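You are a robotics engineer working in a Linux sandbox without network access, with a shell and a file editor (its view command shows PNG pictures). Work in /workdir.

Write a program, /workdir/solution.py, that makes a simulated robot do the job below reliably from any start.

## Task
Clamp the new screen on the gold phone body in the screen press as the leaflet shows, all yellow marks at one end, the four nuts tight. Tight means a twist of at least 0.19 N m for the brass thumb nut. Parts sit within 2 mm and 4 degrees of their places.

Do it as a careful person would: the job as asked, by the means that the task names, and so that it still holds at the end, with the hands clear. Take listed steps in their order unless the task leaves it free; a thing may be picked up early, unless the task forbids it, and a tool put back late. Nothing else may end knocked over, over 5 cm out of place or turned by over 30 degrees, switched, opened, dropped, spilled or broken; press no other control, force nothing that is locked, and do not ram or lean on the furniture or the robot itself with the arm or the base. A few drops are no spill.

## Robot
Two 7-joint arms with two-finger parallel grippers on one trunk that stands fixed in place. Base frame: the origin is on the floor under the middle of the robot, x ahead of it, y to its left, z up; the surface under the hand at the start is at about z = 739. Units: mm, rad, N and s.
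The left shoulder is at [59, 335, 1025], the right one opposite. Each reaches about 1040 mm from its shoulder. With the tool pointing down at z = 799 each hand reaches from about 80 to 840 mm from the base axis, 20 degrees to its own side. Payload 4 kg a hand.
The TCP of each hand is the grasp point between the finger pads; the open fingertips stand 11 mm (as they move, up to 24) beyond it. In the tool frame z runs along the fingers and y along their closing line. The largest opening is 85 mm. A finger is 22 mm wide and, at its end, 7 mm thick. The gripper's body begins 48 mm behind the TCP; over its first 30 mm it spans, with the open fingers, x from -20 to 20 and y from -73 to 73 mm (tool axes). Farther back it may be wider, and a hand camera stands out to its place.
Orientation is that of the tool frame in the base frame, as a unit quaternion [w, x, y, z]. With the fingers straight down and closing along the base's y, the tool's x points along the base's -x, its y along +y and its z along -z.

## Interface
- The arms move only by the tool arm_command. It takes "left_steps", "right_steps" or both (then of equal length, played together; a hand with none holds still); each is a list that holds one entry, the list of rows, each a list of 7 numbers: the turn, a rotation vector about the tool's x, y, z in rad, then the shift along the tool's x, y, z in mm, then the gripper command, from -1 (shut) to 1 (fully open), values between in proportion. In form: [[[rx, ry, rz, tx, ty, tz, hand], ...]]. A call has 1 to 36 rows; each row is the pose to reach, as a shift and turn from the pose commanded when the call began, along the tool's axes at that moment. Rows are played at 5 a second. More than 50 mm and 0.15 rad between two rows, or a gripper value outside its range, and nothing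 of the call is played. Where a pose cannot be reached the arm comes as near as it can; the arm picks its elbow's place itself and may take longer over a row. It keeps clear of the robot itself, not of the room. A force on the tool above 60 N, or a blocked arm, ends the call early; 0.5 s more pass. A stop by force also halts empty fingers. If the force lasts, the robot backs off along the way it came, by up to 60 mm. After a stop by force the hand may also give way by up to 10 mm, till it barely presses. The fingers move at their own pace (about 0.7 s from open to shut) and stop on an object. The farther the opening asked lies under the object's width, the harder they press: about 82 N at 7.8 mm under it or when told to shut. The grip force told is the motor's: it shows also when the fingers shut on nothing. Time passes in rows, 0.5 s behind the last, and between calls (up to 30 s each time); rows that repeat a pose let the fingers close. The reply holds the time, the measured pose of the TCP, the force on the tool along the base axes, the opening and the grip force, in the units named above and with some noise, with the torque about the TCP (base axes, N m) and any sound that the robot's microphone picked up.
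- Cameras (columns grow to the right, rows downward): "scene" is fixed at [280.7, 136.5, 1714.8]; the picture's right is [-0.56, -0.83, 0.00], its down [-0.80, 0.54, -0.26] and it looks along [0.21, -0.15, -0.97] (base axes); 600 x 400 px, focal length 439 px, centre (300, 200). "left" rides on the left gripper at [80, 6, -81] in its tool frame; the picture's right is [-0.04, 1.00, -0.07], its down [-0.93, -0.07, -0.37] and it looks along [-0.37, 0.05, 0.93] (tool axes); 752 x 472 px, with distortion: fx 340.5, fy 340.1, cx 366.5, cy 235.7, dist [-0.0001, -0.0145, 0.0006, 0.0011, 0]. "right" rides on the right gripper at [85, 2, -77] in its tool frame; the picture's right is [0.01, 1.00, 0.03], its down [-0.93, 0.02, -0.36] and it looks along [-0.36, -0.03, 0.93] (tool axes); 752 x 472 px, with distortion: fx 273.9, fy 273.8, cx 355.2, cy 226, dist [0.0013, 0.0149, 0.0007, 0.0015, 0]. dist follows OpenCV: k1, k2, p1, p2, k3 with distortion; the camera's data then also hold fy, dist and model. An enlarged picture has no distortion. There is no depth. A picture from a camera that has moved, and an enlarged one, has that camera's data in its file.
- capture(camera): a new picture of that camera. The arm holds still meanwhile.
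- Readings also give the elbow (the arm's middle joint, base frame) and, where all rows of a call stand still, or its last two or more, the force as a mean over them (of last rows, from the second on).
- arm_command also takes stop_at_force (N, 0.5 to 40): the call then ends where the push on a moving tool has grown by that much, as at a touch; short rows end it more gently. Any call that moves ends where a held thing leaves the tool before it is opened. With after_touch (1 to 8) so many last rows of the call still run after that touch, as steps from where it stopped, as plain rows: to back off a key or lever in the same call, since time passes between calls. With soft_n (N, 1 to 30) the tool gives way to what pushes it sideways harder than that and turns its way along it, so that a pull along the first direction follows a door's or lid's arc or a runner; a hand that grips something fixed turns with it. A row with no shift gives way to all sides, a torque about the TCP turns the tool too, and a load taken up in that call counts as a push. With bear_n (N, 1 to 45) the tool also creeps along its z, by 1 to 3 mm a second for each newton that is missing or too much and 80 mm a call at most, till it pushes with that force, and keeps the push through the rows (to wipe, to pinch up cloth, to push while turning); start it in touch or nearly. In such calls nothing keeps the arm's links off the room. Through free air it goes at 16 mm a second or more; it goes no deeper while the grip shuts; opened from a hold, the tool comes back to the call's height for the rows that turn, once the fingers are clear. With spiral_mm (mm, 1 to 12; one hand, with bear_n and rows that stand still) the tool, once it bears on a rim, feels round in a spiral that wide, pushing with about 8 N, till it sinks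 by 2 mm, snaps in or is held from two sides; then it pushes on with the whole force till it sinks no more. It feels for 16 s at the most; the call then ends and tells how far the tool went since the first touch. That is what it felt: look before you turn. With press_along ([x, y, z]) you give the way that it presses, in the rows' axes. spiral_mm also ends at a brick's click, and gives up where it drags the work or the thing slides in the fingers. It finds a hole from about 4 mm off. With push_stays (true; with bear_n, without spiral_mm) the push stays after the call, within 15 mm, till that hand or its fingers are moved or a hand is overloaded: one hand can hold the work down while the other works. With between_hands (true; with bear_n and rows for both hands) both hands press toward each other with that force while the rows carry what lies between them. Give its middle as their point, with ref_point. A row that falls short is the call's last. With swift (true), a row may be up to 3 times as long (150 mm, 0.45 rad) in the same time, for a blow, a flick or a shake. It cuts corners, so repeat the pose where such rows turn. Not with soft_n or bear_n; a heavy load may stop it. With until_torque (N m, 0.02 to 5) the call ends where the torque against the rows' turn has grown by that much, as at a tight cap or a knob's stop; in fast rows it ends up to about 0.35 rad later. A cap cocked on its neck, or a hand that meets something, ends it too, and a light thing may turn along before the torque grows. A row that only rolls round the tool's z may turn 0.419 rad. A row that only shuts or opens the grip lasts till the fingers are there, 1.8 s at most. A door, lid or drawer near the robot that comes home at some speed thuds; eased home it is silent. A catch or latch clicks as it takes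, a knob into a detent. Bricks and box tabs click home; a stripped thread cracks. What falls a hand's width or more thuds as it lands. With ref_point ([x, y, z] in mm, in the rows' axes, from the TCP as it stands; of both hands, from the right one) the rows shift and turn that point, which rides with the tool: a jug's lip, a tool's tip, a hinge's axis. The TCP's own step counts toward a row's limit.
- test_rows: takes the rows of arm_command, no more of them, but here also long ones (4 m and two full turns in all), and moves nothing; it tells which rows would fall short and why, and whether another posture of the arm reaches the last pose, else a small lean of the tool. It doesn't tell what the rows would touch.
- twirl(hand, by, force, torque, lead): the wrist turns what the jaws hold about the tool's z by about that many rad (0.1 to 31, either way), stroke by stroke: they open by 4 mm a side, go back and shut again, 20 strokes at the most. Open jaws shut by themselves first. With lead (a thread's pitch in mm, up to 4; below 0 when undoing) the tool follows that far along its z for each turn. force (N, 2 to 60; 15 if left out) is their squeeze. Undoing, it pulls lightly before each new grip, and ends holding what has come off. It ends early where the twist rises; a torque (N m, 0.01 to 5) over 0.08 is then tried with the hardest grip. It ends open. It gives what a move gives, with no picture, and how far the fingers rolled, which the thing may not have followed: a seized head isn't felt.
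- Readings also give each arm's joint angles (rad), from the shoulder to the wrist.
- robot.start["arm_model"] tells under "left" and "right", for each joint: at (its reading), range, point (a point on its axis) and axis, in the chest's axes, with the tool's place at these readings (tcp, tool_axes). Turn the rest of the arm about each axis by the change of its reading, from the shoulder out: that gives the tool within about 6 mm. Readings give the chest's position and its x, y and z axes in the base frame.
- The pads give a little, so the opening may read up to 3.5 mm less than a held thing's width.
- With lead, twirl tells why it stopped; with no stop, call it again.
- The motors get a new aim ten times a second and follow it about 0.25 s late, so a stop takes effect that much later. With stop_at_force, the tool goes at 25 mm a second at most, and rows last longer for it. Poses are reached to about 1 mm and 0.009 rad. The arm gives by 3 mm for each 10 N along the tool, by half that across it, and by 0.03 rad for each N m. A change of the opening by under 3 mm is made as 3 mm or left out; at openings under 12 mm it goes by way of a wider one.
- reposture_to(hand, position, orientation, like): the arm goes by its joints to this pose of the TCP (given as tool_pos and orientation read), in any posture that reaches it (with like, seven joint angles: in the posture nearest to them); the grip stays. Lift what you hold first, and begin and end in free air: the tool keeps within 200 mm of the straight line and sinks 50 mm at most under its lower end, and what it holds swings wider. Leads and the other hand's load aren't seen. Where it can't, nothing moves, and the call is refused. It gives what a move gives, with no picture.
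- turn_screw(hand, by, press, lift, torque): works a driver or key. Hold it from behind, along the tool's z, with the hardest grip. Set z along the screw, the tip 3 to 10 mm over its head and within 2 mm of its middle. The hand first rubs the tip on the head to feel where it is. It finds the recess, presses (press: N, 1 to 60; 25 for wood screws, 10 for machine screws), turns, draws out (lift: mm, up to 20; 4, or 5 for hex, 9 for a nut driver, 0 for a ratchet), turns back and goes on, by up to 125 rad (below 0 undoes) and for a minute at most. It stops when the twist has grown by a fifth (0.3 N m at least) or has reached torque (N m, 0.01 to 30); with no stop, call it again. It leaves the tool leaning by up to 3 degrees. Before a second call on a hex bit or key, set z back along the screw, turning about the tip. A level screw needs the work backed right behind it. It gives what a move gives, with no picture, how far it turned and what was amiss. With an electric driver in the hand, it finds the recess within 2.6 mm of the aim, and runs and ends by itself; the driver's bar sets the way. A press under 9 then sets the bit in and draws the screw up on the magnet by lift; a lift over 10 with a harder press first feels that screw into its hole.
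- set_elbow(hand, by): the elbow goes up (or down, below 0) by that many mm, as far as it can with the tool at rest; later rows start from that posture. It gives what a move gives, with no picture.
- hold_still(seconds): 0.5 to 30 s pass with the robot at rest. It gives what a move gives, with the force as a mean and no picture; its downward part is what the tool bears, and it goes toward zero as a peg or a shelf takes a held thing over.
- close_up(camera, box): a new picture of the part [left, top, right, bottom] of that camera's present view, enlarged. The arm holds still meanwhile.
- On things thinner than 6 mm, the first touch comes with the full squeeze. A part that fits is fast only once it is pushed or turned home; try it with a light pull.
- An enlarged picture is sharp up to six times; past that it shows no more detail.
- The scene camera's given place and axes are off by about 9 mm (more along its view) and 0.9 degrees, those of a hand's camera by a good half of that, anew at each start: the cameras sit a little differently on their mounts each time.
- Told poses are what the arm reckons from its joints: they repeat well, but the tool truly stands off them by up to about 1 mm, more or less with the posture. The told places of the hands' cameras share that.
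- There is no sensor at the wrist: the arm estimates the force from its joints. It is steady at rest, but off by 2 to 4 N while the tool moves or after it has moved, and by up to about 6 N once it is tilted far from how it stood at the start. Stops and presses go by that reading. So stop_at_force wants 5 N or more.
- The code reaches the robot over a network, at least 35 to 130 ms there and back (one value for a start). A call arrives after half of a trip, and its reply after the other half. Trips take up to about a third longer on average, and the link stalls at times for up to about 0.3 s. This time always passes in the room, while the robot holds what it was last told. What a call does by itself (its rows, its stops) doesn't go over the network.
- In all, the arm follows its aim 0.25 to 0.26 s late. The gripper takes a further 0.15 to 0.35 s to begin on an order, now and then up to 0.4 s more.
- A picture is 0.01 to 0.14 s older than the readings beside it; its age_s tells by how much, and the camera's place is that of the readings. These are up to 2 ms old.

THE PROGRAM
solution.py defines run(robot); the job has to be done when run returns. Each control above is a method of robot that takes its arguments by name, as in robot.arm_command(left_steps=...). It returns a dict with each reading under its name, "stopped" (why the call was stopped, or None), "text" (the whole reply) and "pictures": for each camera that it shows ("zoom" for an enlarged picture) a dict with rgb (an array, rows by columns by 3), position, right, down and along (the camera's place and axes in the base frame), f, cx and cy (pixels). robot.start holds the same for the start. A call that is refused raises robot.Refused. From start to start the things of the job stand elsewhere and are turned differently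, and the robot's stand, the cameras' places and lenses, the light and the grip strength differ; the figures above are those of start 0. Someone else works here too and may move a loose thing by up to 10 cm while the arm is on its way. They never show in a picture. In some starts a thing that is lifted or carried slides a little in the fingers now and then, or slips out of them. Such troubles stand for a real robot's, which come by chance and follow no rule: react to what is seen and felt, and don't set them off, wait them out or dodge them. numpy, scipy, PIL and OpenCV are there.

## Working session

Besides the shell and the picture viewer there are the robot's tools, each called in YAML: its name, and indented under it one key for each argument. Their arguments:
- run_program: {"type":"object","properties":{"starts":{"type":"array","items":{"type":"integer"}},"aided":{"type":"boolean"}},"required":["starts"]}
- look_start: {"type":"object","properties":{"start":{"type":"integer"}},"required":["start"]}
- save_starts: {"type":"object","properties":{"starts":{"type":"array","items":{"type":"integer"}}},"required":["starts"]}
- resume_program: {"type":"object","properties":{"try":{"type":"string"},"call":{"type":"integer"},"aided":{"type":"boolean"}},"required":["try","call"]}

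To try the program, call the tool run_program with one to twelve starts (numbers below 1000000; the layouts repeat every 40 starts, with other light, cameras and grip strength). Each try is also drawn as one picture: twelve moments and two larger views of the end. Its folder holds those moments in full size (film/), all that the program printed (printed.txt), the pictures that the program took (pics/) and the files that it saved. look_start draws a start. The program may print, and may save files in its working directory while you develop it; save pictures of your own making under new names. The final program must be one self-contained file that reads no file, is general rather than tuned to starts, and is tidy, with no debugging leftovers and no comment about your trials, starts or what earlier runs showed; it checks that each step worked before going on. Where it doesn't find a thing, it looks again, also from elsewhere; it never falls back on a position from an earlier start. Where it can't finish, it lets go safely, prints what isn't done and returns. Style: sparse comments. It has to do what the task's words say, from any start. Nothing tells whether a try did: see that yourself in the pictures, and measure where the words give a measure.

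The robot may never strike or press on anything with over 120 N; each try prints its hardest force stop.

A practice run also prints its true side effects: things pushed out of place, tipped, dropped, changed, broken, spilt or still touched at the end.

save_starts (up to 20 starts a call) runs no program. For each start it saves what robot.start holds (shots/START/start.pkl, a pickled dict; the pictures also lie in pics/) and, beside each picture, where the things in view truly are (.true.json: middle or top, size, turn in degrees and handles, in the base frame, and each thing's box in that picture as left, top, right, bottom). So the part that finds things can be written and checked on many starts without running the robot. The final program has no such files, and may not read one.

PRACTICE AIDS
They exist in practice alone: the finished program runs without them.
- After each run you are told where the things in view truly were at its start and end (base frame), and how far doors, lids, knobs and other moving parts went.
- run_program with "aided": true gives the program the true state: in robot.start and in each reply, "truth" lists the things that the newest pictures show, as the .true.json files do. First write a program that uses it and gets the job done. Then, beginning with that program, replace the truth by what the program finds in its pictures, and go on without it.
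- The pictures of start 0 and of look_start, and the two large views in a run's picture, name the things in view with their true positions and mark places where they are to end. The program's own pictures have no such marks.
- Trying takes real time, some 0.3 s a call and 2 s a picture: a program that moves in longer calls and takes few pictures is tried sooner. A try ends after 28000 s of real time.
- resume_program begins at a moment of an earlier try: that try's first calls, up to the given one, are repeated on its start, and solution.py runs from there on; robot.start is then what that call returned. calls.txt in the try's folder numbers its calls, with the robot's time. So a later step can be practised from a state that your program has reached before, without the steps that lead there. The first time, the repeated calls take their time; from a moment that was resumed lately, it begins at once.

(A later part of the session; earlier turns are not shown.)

```bash
cd /workdir && ls && wc -l dev/p*.py && cat build.py && ls runs | tail -8
```

```text
build.py
dev
mont.py
pics
runs
shots
solution.py
start0
summ.py
summ2.py
  322 dev/p1.py
  239 dev/p2.py
  178 dev/p3.py
  373 dev/p4.py
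  561 dev/p5.py
 1673 total
import sys
src=''.join(open(f'/workdir/dev/p{i}.py').read().rstrip('\n')+'\n\n\n' for i in (1,2,3,4,5)).rstrip('\n')+'\n'
if 'final' in sys.argv:
    import re
    src=''.join(l for l in src.splitlines(True) if not l.rstrip().endswith('# DEV'))
    src=re.sub(r'\n{4,}','\n\n\n',src)
else:
    src+=open('/workdir/dev/dev.py').read()
    for f in sys.argv[1:]: src+=open(f).read()
open('/workdir/solution.py','w').write(src)
compile(src,'solution.py','exec')
print(len(src.splitlines()),'lines')
029_start213
029_start266
029_start41
029_start5026
029_start54321
029_start7777
029_start85
029_start99842
```

```bash
cd /workdir && cat dev/p1.py dev/p2.py
```

```text
"""Clamps the new screen on the phone body in the screen press.

Lengths are in mm and angles in degrees; poses are 4 x 4 matrices. The press
frame lies on the middle of its base plate, with the yellow mark at -x; the
room frame stays where that was at first. A part's frame lies on its top face,
with x along its length.
"""
import functools
import itertools
from collections import Counter, namedtuple

import cv2
import numpy as np
from scipy.ndimage import gaussian_filter1d
from scipy.optimize import least_squares
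from scipy.spatial.transform import Rotation


class Retry(Exception):
    """A step went wrong in a way that another attempt may mend."""


class GiveUp(Exception):
    """The job cannot be finished."""


# ---------------------------------------------------------------- geometry

def frame(shift=(0, 0, 0), turn=(0, 0, 0)):
    pose = np.eye(4)
    pose[:3, :3] = cv2.Rodrigues(np.radians(np.array(turn, float)))[0]
    pose[:3, 3] = shift
    return pose


def level(x, y, z, yaw=0):
    return frame((x, y, z), (0, 0, yaw))


def raised(pose, by):
    return frame((0, 0, by)) @ pose


def inv(pose):
    return np.linalg.inv(pose)


def apply(pose, points):
    return np.asarray(points, float) @ pose[:3, :3].T + pose[:3, 3]


def turn_of(pose):
    return Rotation.from_matrix(pose[:3, :3]).as_rotvec(degrees=True)


def heading(pose):
    return np.degrees(np.arctan2(pose[1, 0] - pose[0, 1], pose[0, 0] + pose[1, 1]))


def slant(pose):
    return np.degrees(np.arccos(np.clip(pose[2, 2], -1, 1)))


def norm(vectors):
    return np.linalg.norm(vectors, axis=-1)


def unit(vectors):
    vectors = np.asarray(vectors, float)
    return vectors / np.maximum(norm(vectors), 1e-9)[..., None]


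def prism(corners, bottom, top):
    """A convex solid as 18 half spaces, from an anticlockwise outline."""
    corners = np.array(corners, float)
    along = unit(np.roll(corners, -1, 0) - corners)
    out = np.c_[along[:, 1], -along[:, 0]]
    sides = np.c_[out, np.zeros(len(out)), -(out * corners).sum(1)]
    return np.resize(np.r_[sides, [[0, 0, 1, -top], [0, 0, -1, bottom]]], (18, 4))


def box(xs, ys, zs):
    (x0, x1), (y0, y1) = sorted(xs), sorted(ys)
    return prism([(x0, y0), (x1, y0), (x1, y1), (x0, y1)], *sorted(zs))


def ring(count, radius=1.0):
    angles = (np.arange(count) + 0.5) * 2 * np.pi / count
    return radius * np.c_[np.cos(angles), np.sin(angles)]


def cylinder(x, y, radius, bottom, top):
    return prism(ring(16, radius) + (x, y), bottom, top)


def slab(a, b, radius, height):
    corners = ring(16, radius)
    return prism(corners + np.sign(corners) * (a - radius, b - radius), -height, 0)


def moved(solids, pose):
    return solids @ inv(pose)


NOTHING = np.zeros((0, 18, 4))


def beyond_faces(solids, points):
    return solids[..., :3] @ np.transpose(points) + solids[..., 3:]


def clearance(solids, points):
    return beyond_faces(solids, points).max(1).min()


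def blocked(solids, points, eye, grow=0.0):
    """Which of the sight lines from the points to the eye cross a solid."""
    near = beyond_faces(solids, points) - grow
    change = beyond_faces(solids, [eye]) - grow - near
    change[np.abs(change) < 1e-9] = 1e-9
    crossing = -near / change
    enter = np.where(change < 0, crossing, 0).max(1, initial=0)
    leave = np.where(change > 0, crossing, 1).min(1, initial=1)
    return (enter < leave).any(0)


# ------------------------------------------------------------------ shapes

# The way that the logarithm of a colour changes across an edge, going inward.
ANY, DARK = np.zeros(3), unit((-1, -1, -1))
RED, GREEN, BLUE = unit((2, -1, -1)), unit((-1, 2, -1)), unit((-1, 0, 1))
YELLOW, ORANGE = unit((1, 1, -2)), unit((1, 0, -1))

PIN = np.array([69.5, 24, 10.8])
STUD = np.array([32, 48, 43.6])
SHOULDER = 29.5
BASE_HEIGHT = 13
BOARD_THICKNESS = 5.7
RAIL_HEIGHT = 7.3
CORNERS = list(itertools.product((-1, 1), repeat=2))


def line(start, end, count, cue=ANY):
    """Edge samples: rows of point, direction and colour cue to the left."""
    start, end = np.array(start, float), np.array(end, float)
    share = 0.06 + 0.88 * (np.arange(count)[:, None] + 0.5) / count
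    return np.c_[start + (end - start) * share, np.tile(np.r_[unit(end - start), cue], (count, 1))]


def rectangle(x0, x1, y0, y1, z, cue=ANY, cut=0, pitch=6):
    nx, ny = (max(2, round((size - 2 * cut) / pitch)) for size in (x1 - x0, y1 - y0))
    return np.r_[line((x0 + cut, y0, z), (x1 - cut, y0, z), nx, cue),
                 line((x1, y0 + cut, z), (x1, y1 - cut, z), ny + 2, cue),
                 line((x1 - cut, y1, z), (x0 + cut, y1, z), nx, cue),
                 line((x0, y1 - cut, z), (x0, y0 + cut, z), ny + 2, cue)]


def circle(x, y, z, radius, count, cue=ANY):
    out = ring(count)
    return np.c_[out * radius + (x, y), np.full(count, z), -out[:, 1], out[:, 0],
                 np.zeros(count), np.tile(cue, (count, 1))]


def bore(x, radius, bottom, count):
    return np.r_[circle(x, 0, 0, radius, count, DARK), circle(x, 0, bottom, radius, count, -DARK)]


def rounded(a, b, radius, z):
    arcs = circle(0, 0, z, radius, 12)
    arcs[:, :2] += np.sign(arcs[:, :2]) * (a - radius, b - radius)
    return np.r_[rectangle(-a, a, -b, b, z, cut=radius), arcs]


def grid(xs, ys):
    return np.array(list(itertools.product(xs, ys)), float)


class Shape:
    """A thing's edges, upright rods, solids and coloured patches; a limp one has some give."""

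    def __init__(self, scale, height, edges, solids, rods=(), tint=ANY, patches=(), give=0):
        def sunk(points, depth):
            return scale * np.c_[points, np.full(len(points), -depth)]

        self.height, self.tint, self.give = height * scale, tint, give
        self.edges = np.concatenate(edges) * np.r_[[scale] * 3, [1] * 6]
        self.solids = np.array(solids) * (1, 1, 1, scale)
        self.rods = np.array(rods) * scale
        self.patches = [(colour, sunk(points, tint.any() * height / 3)) for colour, points in patches]
        self.core = np.concatenate([sunk(points, height / 2) for _, points in patches])

    def seen_from(self, eye):
        edges = [self.edges]
        for x, y, radius, bottom, top in self.rods:
            toward = eye[:2] - (x, y)
            cos = min(1, radius / norm(toward))
            toward = unit(toward)
            for side in (-1, 1):
                across = side * np.sqrt(1 - cos ** 2) * np.array([-toward[1], toward[0]])
                rim = (x, y) + radius * (cos * toward + across)
                edges.append(line((*rim, bottom), (*rim, top), 2 + int((top - bottom) / 6)))
        edges = np.concatenate(edges)
        edges = edges[~blocked(self.solids, edges[:, :3], eye, -0.25)]
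        if self.tint.any():
            sight = edges[:, :3] - eye
            left = unit(np.cross(edges[:, 3:6], sight))
            filled = [blocked(self.solids, eye + 2 * (sight + side * left), eye) for side in (0.7, -0.7)]
            edges[:, 6:] += np.outer(filled[0] * 1.0 - filled[1], self.tint)
        return edges


class Assembly:
    """Shapes that move as one, each with its pose."""
    give = 0

    def __init__(self, members):
        self.members = members

    def seen_from(self, eye):
        solids, edges = [moved(shape.solids, pose) for shape, pose in self.members], []
        for index, (shape, pose) in enumerate(self.members):
            own = shape.seen_from(apply(inv(pose), eye))
            own = np.c_[apply(pose, own[:, :3]), own[:, 3:6] @ pose[:3, :3].T, own[:, 6:]]
            others = np.concatenate([NOTHING, *solids[:index], *solids[index + 1:]])
            edges.append(own[~blocked(others, own[:, :3], eye, -0.4)])
        return np.concatenate(edges)


def press_shape(scale):
    edges = [rectangle(-58, 58, -25, 25, 5.35, RED), rectangle(-58, 58, -25, 25, 0, RED),
             rectangle(-90.05, -80, -24, 24, 0, YELLOW, pitch=4)]
    solids = [box((-58, 58), (-25, 25), (-1, 5.3)), box((-92, 92), (-62, 62), (-BASE_HEIGHT, 0))]
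    rods = []
    for corner in CORNERS:
        x, y = STUD[:2] * corner
        edges += [circle(x, y, STUD[2], 1.95, 8), circle(x, y, SHOULDER, 5.05, 10)]
        rods += [(x, y, 5.95, 1, SHOULDER - 1), (x, y, 3, SHOULDER + 3, STUD[2] - 1.5)]
        solids += [cylinder(x, y, 5.95, 0, SHOULDER), cylinder(x, y, 3, 0, STUD[2])]
        x, y = PIN[:2] * corner
        rods.append((x, y, 2.5, 0, 6))
        solids.append(cylinder(x, y, 2.5, 0, PIN[2]))
    return Shape(scale, BASE_HEIGHT, edges, solids, rods,
                 patches=[("red", grid((-48, -24, 0, 24, 48), (-17, 0, 17))),
                          ("yellow", grid([-85], (-16, 0, 16))),
                          ("grey", grid((-70, 70), (-35, 0, 35)))])


def mould_shape(scale):
    end, inner, back, face, tip, foot, wall, top = 37.9, 29.6, -6.9, 7, 24.1, -19.9, 2.1, 4.1
    edges = [line((-end, back, z), (end, back, z), 12) for z in (0, foot)]
    edges += [line((-inner, face, z), (inner, face, z), 10) for z in (wall, foot)]
    solids = [box((-end, end), (back, face), (foot, 0)), box((-end, end), (3.6, face), (foot, 3))]
    for side in (-1, 1):
        a, b = side * end, side * inner
        edges.append(bore(side * PIN[1], 2.98, foot, 14))
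        edges += [line((a, back, z), (a, 3, z), 3) for z in (0, foot)]
        for z in (wall, foot):
            edges += [line((x, face, z), (x, tip, z), 4) for x in (a, b)]
            edges.append(line((a, tip, z), (b, tip, z), 3))
        edges += [line((side * x, face + 1.4, top), (side * x, 22.7, top), 3) for x in (31, 36.45)]
        edges.append(line((side * 31, 22.7, top), (side * 36.45, 22.7, top), 2))
        edges += [line((x, y, foot), (x, y, -1), 4) for x, y in ((a, back), (a, tip), (b, tip))]
        solids += [box((a, b), (3.6, tip), (foot, wall)),
                   box((side * 31, side * 36.45), (4.5, 22.7), (0, top))]
    green = np.r_[grid((-33, -14, 0, 14, 33), (-3, 3)), grid((-34, 34), (11, 16, 21))]
    return Shape(scale, -foot, edges, solids, tint=GREEN, patches=[("green", green)])


def body_shape(scale):
    edges = [rounded(61.9, 29, 9.1, 0), rounded(61.9, 29, 9.1, -6.05),
             rectangle(-57.9, -45.7, -20, 20, -0.1, YELLOW),
             rectangle(-30, 48, -25, 5, -0.8, DARK), rectangle(-44, 48, 8, 25, -1.1, DARK),
             rectangle(49.8, 57, -22, 22, -0.8, DARK)]
    solids = [slab(61.9, 29, 9.1, 6) @ frame((0, 0, 1.4))]
    return Shape(scale, 7.4, edges, solids,
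                 patches=[("yellow", grid([-52], (-14, -7, 0, 7, 14))),
                          ("grey", grid((-20, -10, 30, 40), (-18, -2))),
                          ("light", grid([-37], (-19, -14, -9, 0)))])


def screen_shape(scale):
    edges = [rounded(61.9, 29, 9.1, 0), rounded(61.9, 29, 9.1, -2.7),
             rectangle(-48, 48.2, -25.55, 25.55, 0, DARK), rectangle(-60, -49.9, -18, 18, 0, YELLOW)]
    return Shape(scale, 2.8, edges, [slab(61.9, 29, 9.1, 2.8)],
                 patches=[("yellow", grid([-55], (-12, -6, 0, 6, 12))),
                          ("dark", grid((-40, -34, 0, 38), (-16, 0, 16))),
                          ("light", grid([55], (-18, -10, 10, 18)))])


def foam_shape(scale):
    edges = [rounded(61.3, 28.4, 8.3, z) for z in (0, -5)]
    return Shape(scale, 5, edges, [slab(61.3, 28.4, 8.3, 5)], tint=ORANGE, give=1.7,
                 patches=[("orange", grid((-54, -27, 0, 27, 54), (-22, 0, 22)))])


def plate_shape(scale):
    edges = [rounded(61.2, 28.25, 8.2, z) for z in (-0.2, -7.7)]
    return Shape(scale, 8, edges, [slab(61.2, 28.25, 8.2, 7.7) @ frame((0, 0, 0.2))],
                 patches=[("black", grid((-53, -37, -18, 0, 18, 37, 53), (-19, 0, 19))),
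                          ("plain", grid((-52, -44, -36, -18, 0, 18, 36, 44, 52), (-16, -6, 6, 16)))])


def bar_shape(scale):
    edges = [rectangle(-58.9, 58.9, -9.85, 9.85, z) for z in (-0.1, -7.9)]
    edges += [bore(side * STUD[1], 3.75, -8, 14) for side in (-1, 1)]
    edges += [line((58.9 * i, 9.85 * j, -8), (58.9 * i, 9.85 * j, 0), 2) for i, j in CORNERS]
    return Shape(scale, 8, edges, [box((-58.9, 58.9), (-9.85, 9.85), (-7.9, -0.1))], tint=BLUE,
                 patches=[("blue", grid((-55, -38, -19, 0, 19, 38, 55), (-6, 0, 6)))])


def nut_shape(scale):
    edges = [circle(0, 0, z, 12.8, 50) for z in (0, -10)]
    edges += [circle(0, 0, -14, 6.65, 24), bore(0, 3.32, -14, 24)]
    rods = [(0, 0, 12.87, -10, 0), (0, 0, 6.65, -14, -10)]
    return Shape(scale, 14, edges, [cylinder(*rod) for rod in rods], rods, YELLOW,
                 patches=[("yellow", ring(10, 8.5))])


SHAPES = dict(mould=mould_shape, body=body_shape, screen=screen_shape, foam=foam_shape,
              plate=plate_shape, bar=bar_shape, nut=nut_shape)


# ------------------------------------------------------------------ vision

def camera_pose(picture):
    pose = frame(picture["position"])
    u, _, vt = np.linalg.svd(np.c_[picture["right"], picture["down"], picture["along"]])
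    pose[:3, :3] = u @ vt
    return pose


class View:
    """An undistorted picture from a hand's camera."""

    def __init__(self, picture, hand):
        rgb = np.ascontiguousarray(picture["rgb"], np.uint8)
        self.focal = picture["f"]
        self.centre = np.array([picture["cx"], picture["cy"]]) - 0.5
        if "dist" in picture:
            ideal = np.array([[self.focal, 0, self.centre[0]], [0, self.focal, self.centre[1]], [0, 0, 1]])
            lens = ideal.copy()
            lens[1, 1] = picture["fy"]
            rgb = cv2.undistort(rgb, lens, np.array(picture["dist"], float), None, ideal)
        self.rgb = cv2.GaussianBlur(rgb.astype(np.float32), (0, 0), 0.7)
        self.grain = max(0.4, np.median(norm(self.rgb[::4, 2::4] - self.rgb[::4, :-2:4])) / 2)
        self.told = camera_pose(picture)
        self.hand = hand
        self.fingers = hand.solids()

    @property
    def pose(self):
        return self.told @ self.hand.camera_fix

    def pixels(self, points):
        """Pixels of points given in the camera's frame."""
        return points[..., :2] / np.maximum(points[..., 2:], 1) * self.focal + self.centre

    def shows(self, pixels, margin=4):
        size = np.array(self.rgb.shape[1::-1])
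        return np.minimum(pixels, size - 1 - pixels).min(-1) > margin

    def colours(self, pixels):
        return cv2.remap(self.rgb, pixels.astype(np.float32), None, cv2.INTER_LINEAR,
                         borderMode=cv2.BORDER_REPLICATE)


def match_edges(view, shape, pose, reach, others):
    """Rows of a model point, the plane of sight of the edge found near it, weight and pixel size."""
    camera = view.pose
    to_camera = inv(camera) @ pose
    edges = shape.seen_from(inv(to_camera)[:3, 3])
    hidden = blocked(np.r_[view.fingers, others], apply(pose, edges[:, :3]), camera[:3, 3], -0.4)
    edges = edges[~hidden & view.shows(view.pixels(apply(to_camera, edges[:, :3])), 8)]
    if len(edges) < 8:
        return np.zeros((0, 9))
    points, cues = apply(to_camera, edges[:, :3]), edges[:, 6:]
    across = unit(np.cross(edges[:, 3:6] @ to_camera[:3, :3].T, points)[:, :2])
    along = np.c_[-across[:, 1], across[:, 0]]
    pixels, pixel_size = view.pixels(points), points[:, 2] / view.focal
    span = np.maximum((reach + shape.give) / pixel_size, 2)
    count = int(np.clip(span.max() / 0.7, 6, 40))
    steps = np.arange(-count - 2, count + 3) / count
    track = pixels[:, None] + across[:, None] * np.outer(span, steps)[..., None]
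    spread = np.maximum(1, span / 8)[:, None, None] * along[:, None]
    profile = np.mean([view.colours(track + k * spread) for k in range(-2, 3)], axis=0)
    coarse = reach > 1.6
    if coarse:
        profile = gaussian_filter1d(profile, count / 14, axis=1)
    slope = (profile[:, 2:] - profile[:, :-2]) * (count / span / 2)[:, None, None]
    contrast = norm(slope)
    relative = slope / (profile[:, 1:-1] + 10)
    agreement = (relative * cues[:, None]).sum(-1)
    cued = cues.any(1)[:, None]
    if coarse:
        strength = np.where(cued, np.maximum(agreement, 0), norm(relative))
    else:
        strength = contrast
    before, middle, after = strength[:, :-2], strength[:, 1:-1], strength[:, 2:]
    peaks = (middle > before) & (middle >= after) & (agreement >= -0.3 * norm(relative))[:, 1:-1]
    merit = peaks * np.where(cued & coarse, middle, np.sqrt(middle)) * np.exp(-steps[2:-2] ** 2)
    best = np.arange(len(edges)), merit.argmax(1)
    curve = np.minimum(before[best] - 2 * middle[best] + after[best], -1e-9)
    offset = steps[2:-2][best[1]] + np.clip((before[best] - after[best]) / curve, -1, 1) / (2 * count)
    seen = contrast[:, 1:-1][best]
    weight = (merit[best] > 0) * seen ** 2 / (seen ** 2 + (1.5 * view.grain) ** 2)
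    if coarse and cued.any():
        weight *= np.where(cued[:, 0], 1, 0.1)
    found = (pixels + across * (offset * span)[:, None] - view.centre) / view.focal
    normals = unit(np.c_[across, -(across * found).sum(1)]) @ camera[:3, :3].T
    return np.c_[edges[:, :3], normals, -normals @ camera[:3, 3], weight, pixel_size]


Fit = namedtuple("Fit", "pose support")
WIDE, NEAR, FINE = (9, 6, 4, 2.5, 1.5, 1), (4, 2.5, 1.5, 1, 0.8), (1.5, 1, 0.8)


def strongest(fits):
    return max(fits, key=lambda fit: fit.support)


def fit_pose(views, shape, guess, slack, reaches=NEAR, others=NOTHING):
    """Moves a shape onto its edges; slack is the doubt about the guess along and about its axes."""
    pose, support = guess, 0
    prior = np.diag(1 / np.array(slack, float) ** 2)
    for reach in reaches:
        rows = np.concatenate([match_edges(view, shape, pose, reach, others) for view in views])
        if len(rows) < 20:
            return Fit(guess, 0)
        points, planes, weight, pixel_size = rows[:, :3], rows[:, 3:7], rows[:, 7], rows[:, 8]
        noise = np.maximum((reach + shape.give) / 4, pixel_size / 2)
        for _ in range(4):
            local = planes @ pose
            miss = (local[:, :3] * points).sum(1) + local[:, 3]
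            slopes = np.c_[local[:, :3], np.radians(np.cross(points, local[:, :3]))]
            weighted = slopes.T * (weight / (noise ** 2 + miss ** 2) / 2)
            drift = inv(guess) @ pose
            step = np.linalg.solve(weighted @ slopes + prior,
                                   -weighted @ miss - prior @ np.r_[drift[:3, 3], turn_of(drift)])
            pose = pose @ frame(step[:3], step[3:])
        support = np.mean((np.abs(miss) < 1.75 * noise) & (weight > 0.5))
    return Fit(pose, support)


def best_fit(view, shape, guesses, slack, others, reaches=NEAR):
    """The fit from the first guess, unless a wider search gives a clearly better one."""
    first = fit_pose([view], shape, guesses[0], slack, reaches, others)
    if first.support > 0.92:
        return first
    rival = strongest(fit_pose([view], shape, guess, slack, NEAR, others) for guess in guesses)
    return rival if rival.support > first.support + 0.08 else first


def ramp(values, zero, one):
    return np.clip((values - zero) / (one - zero), 0, 1)


def tones(rgb):
    """Red over green, green over blue, and brightness, all as logarithms."""
    return np.log(rgb + 6) @ np.array([[1, 0, 1 / 3], [-1, 1, 1 / 3], [0, -1, 1 / 3]])


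def white_point(rgb):
    warm, sunny, light = tones(rgb[::6, ::6].reshape(-1, 3)).T
    return np.array([np.median(warm), np.median(sunny), np.percentile(light, 70)])


def colour_maps(rgb, white):
    warm, sunny, light = np.moveaxis(tones(rgb) - white, 2, 0)
    grey = ramp(np.hypot(warm, sunny), 0.35, 0.15)
    local = light - cv2.blur(light, (25, 25))
    yellow = ramp(sunny, 0.25, 0.5) * ramp(warm, 0.52, 0.38) * ramp(warm, -0.2, 0)
    return dict(grey=grey, black=grey * ramp(light, 0, -0.4),
                light=ramp(local, -0.1, 0.15), dark=ramp(local, 0.3, 0.05),
                yellow=cv2.dilate(yellow, np.ones((3, 3))), red=ramp(warm, 0.2, 0.4),
                orange=ramp(warm, 0.28, 0.42) * ramp(sunny, 0.3, 0.55),
                green=ramp(warm, -0.15, -0.35) * ramp(sunny, 0.1, 0.25),
                blue=ramp(warm, -0.1, -0.3) * ramp(sunny, -0.05, -0.2))


def colour_share(view, patch, pose, others):
    """How much of a patch of colour is seen where the pose puts it."""
    colour, points = patch[0], apply(pose, patch[1])
    pixels = view.pixels(apply(inv(view.pose), points))
    seen = view.shows(pixels) & ~blocked(np.r_[view.fingers, others], points, view.pose[:3, 3])
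    rgb = view.colours(pixels[None])
    return colour_maps(rgb, view.hand.white)[colour][0, seen].sum() / max(seen.sum(), 1)


class TopView:
    """A picture laid flat on a level plane, as maps of colours and of edge directions."""
    CELL, DIRECTIONS, BORDER = 1.5, 12, 80

    def __init__(self, view, plane, half_size, ignored=NOTHING):
        eye = view.pose[:3, 3]
        self.plane, self.eye = plane, apply(inv(plane), eye)
        self.xs, self.ys = (np.arange(-half, half, self.CELL) for half in half_size)
        x, y = np.meshgrid(self.xs, self.ys)
        points = apply(plane, np.dstack([x, y, 0 * x]))
        pixels = view.pixels(apply(inv(view.pose), points))
        sparse = points[2::5, 2::5]
        hidden = blocked(np.r_[view.fingers, ignored], 2 * sparse.reshape(-1, 3) - eye, eye, 2)
        hidden = cv2.resize(hidden.reshape(sparse.shape[:2]).astype(np.float32), x.shape[::-1]) > 0
        seen = view.shows(pixels) & ~hidden
        rgb = view.colours(pixels)
        maps = {**colour_maps(rgb, view.hand.white), **self.edge_maps(np.log(rgb + 6))}
        self.maps = {key: np.pad(np.where(seen, values, 0.3).astype(np.float32), self.BORDER)
                     for key, values in maps.items()}

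    def edge_maps(self, logs):
        dx, dy = (cv2.Sobel(logs, cv2.CV_32F, *order) / 8 for order in ((1, 0), (0, 1)))
        cos, sin = (dx * dx - dy * dy).sum(2), (2 * dx * dy).sum(2)
        power = np.hypot(cos, sin) + 1e-12
        strength = power / (power + max(0.03 ** 2, 9 * np.median(power)))
        maps = dict(plain=ramp(cv2.dilate(np.sqrt(power), np.ones((5, 5))), 0.2, 0.08))
        for index in range(self.DIRECTIONS):
            angle = 2 * np.pi * index / self.DIRECTIONS
            aligned = strength * ramp(-(cos * np.cos(angle) + sin * np.sin(angle)) / power, 0.7, 0.95)
            maps[index] = cv2.GaussianBlur(cv2.dilate(aligned, np.ones((3, 3))), (0, 0), 0.8)
        return maps

    def mean_at(self, keys, offsets):
        total = np.zeros((len(self.ys), len(self.xs)), np.float32)
        cells = np.clip(np.round(offsets / self.CELL).astype(int) + self.BORDER, 0, 2 * self.BORDER)
        for key, (x, y) in zip(keys, cells.tolist()):
            total += self.maps[key][y:y + len(self.ys), x:x + len(self.xs)]
        return total / len(offsets)

    def scores(self, shape, edges, pose):
        """How well the shape matches at each shift from a pose in the plane's frame."""
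        def flat(points):
            sight = apply(pose, points) - self.eye
            return self.eye[:2] - sight[:, :2] * self.eye[2] / sight[:, 2:]

        spots = flat(edges[:, :3])
        dx, dy = (flat(edges[:, :3] + edges[:, 3:6]) - spots).T
        keys = np.round(np.arctan2(dy, dx) / np.pi * self.DIRECTIONS).astype(int) % self.DIRECTIONS
        scores = self.mean_at(keys.tolist(), spots)
        for colour, points in shape.patches:
            scores *= self.mean_at(itertools.repeat(colour), flat(points))
        return scores

    def find_level(self, shape, yaws, count):
        """The best places for a shape whose top lies in the plane, as Fits."""
        edges = shape.edges[np.abs(shape.edges[:, 2]) < 2.4][::2]
        best, best_yaw = np.zeros((2, len(self.ys), len(self.xs)), np.float32)
        for yaw in yaws:
            scores = self.scores(shape, edges, level(0, 0, 0, yaw))
            best_yaw[scores > best] = yaw
            best = np.maximum(best, scores)
        for _ in range(count):
            _, score, _, (x, y) = cv2.minMaxLoc(best)
            if score > 0.15:
                yield Fit(self.plane @ level(self.xs[x], self.ys[y], 0, best_yaw[y, x]), score)
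            cv2.circle(best, (x, y), 12, 0, -1)

    def find_tumbled(self, shape, attitude):
        """The best place for a shape in that attitude with its middle in the plane, as a Fit."""
        pose, edges = attitude @ frame((0, 0, shape.height / 2)), shape.edges[::2]
        edges = edges[~blocked(shape.solids, edges[:, :3], apply(inv(pose), self.eye), -0.25)]
        _, score, _, (x, y) = cv2.minMaxLoc(self.scores(shape, edges, pose))
        return Fit(self.plane @ level(self.xs[x], self.ys[y], 0) @ pose, score)
```

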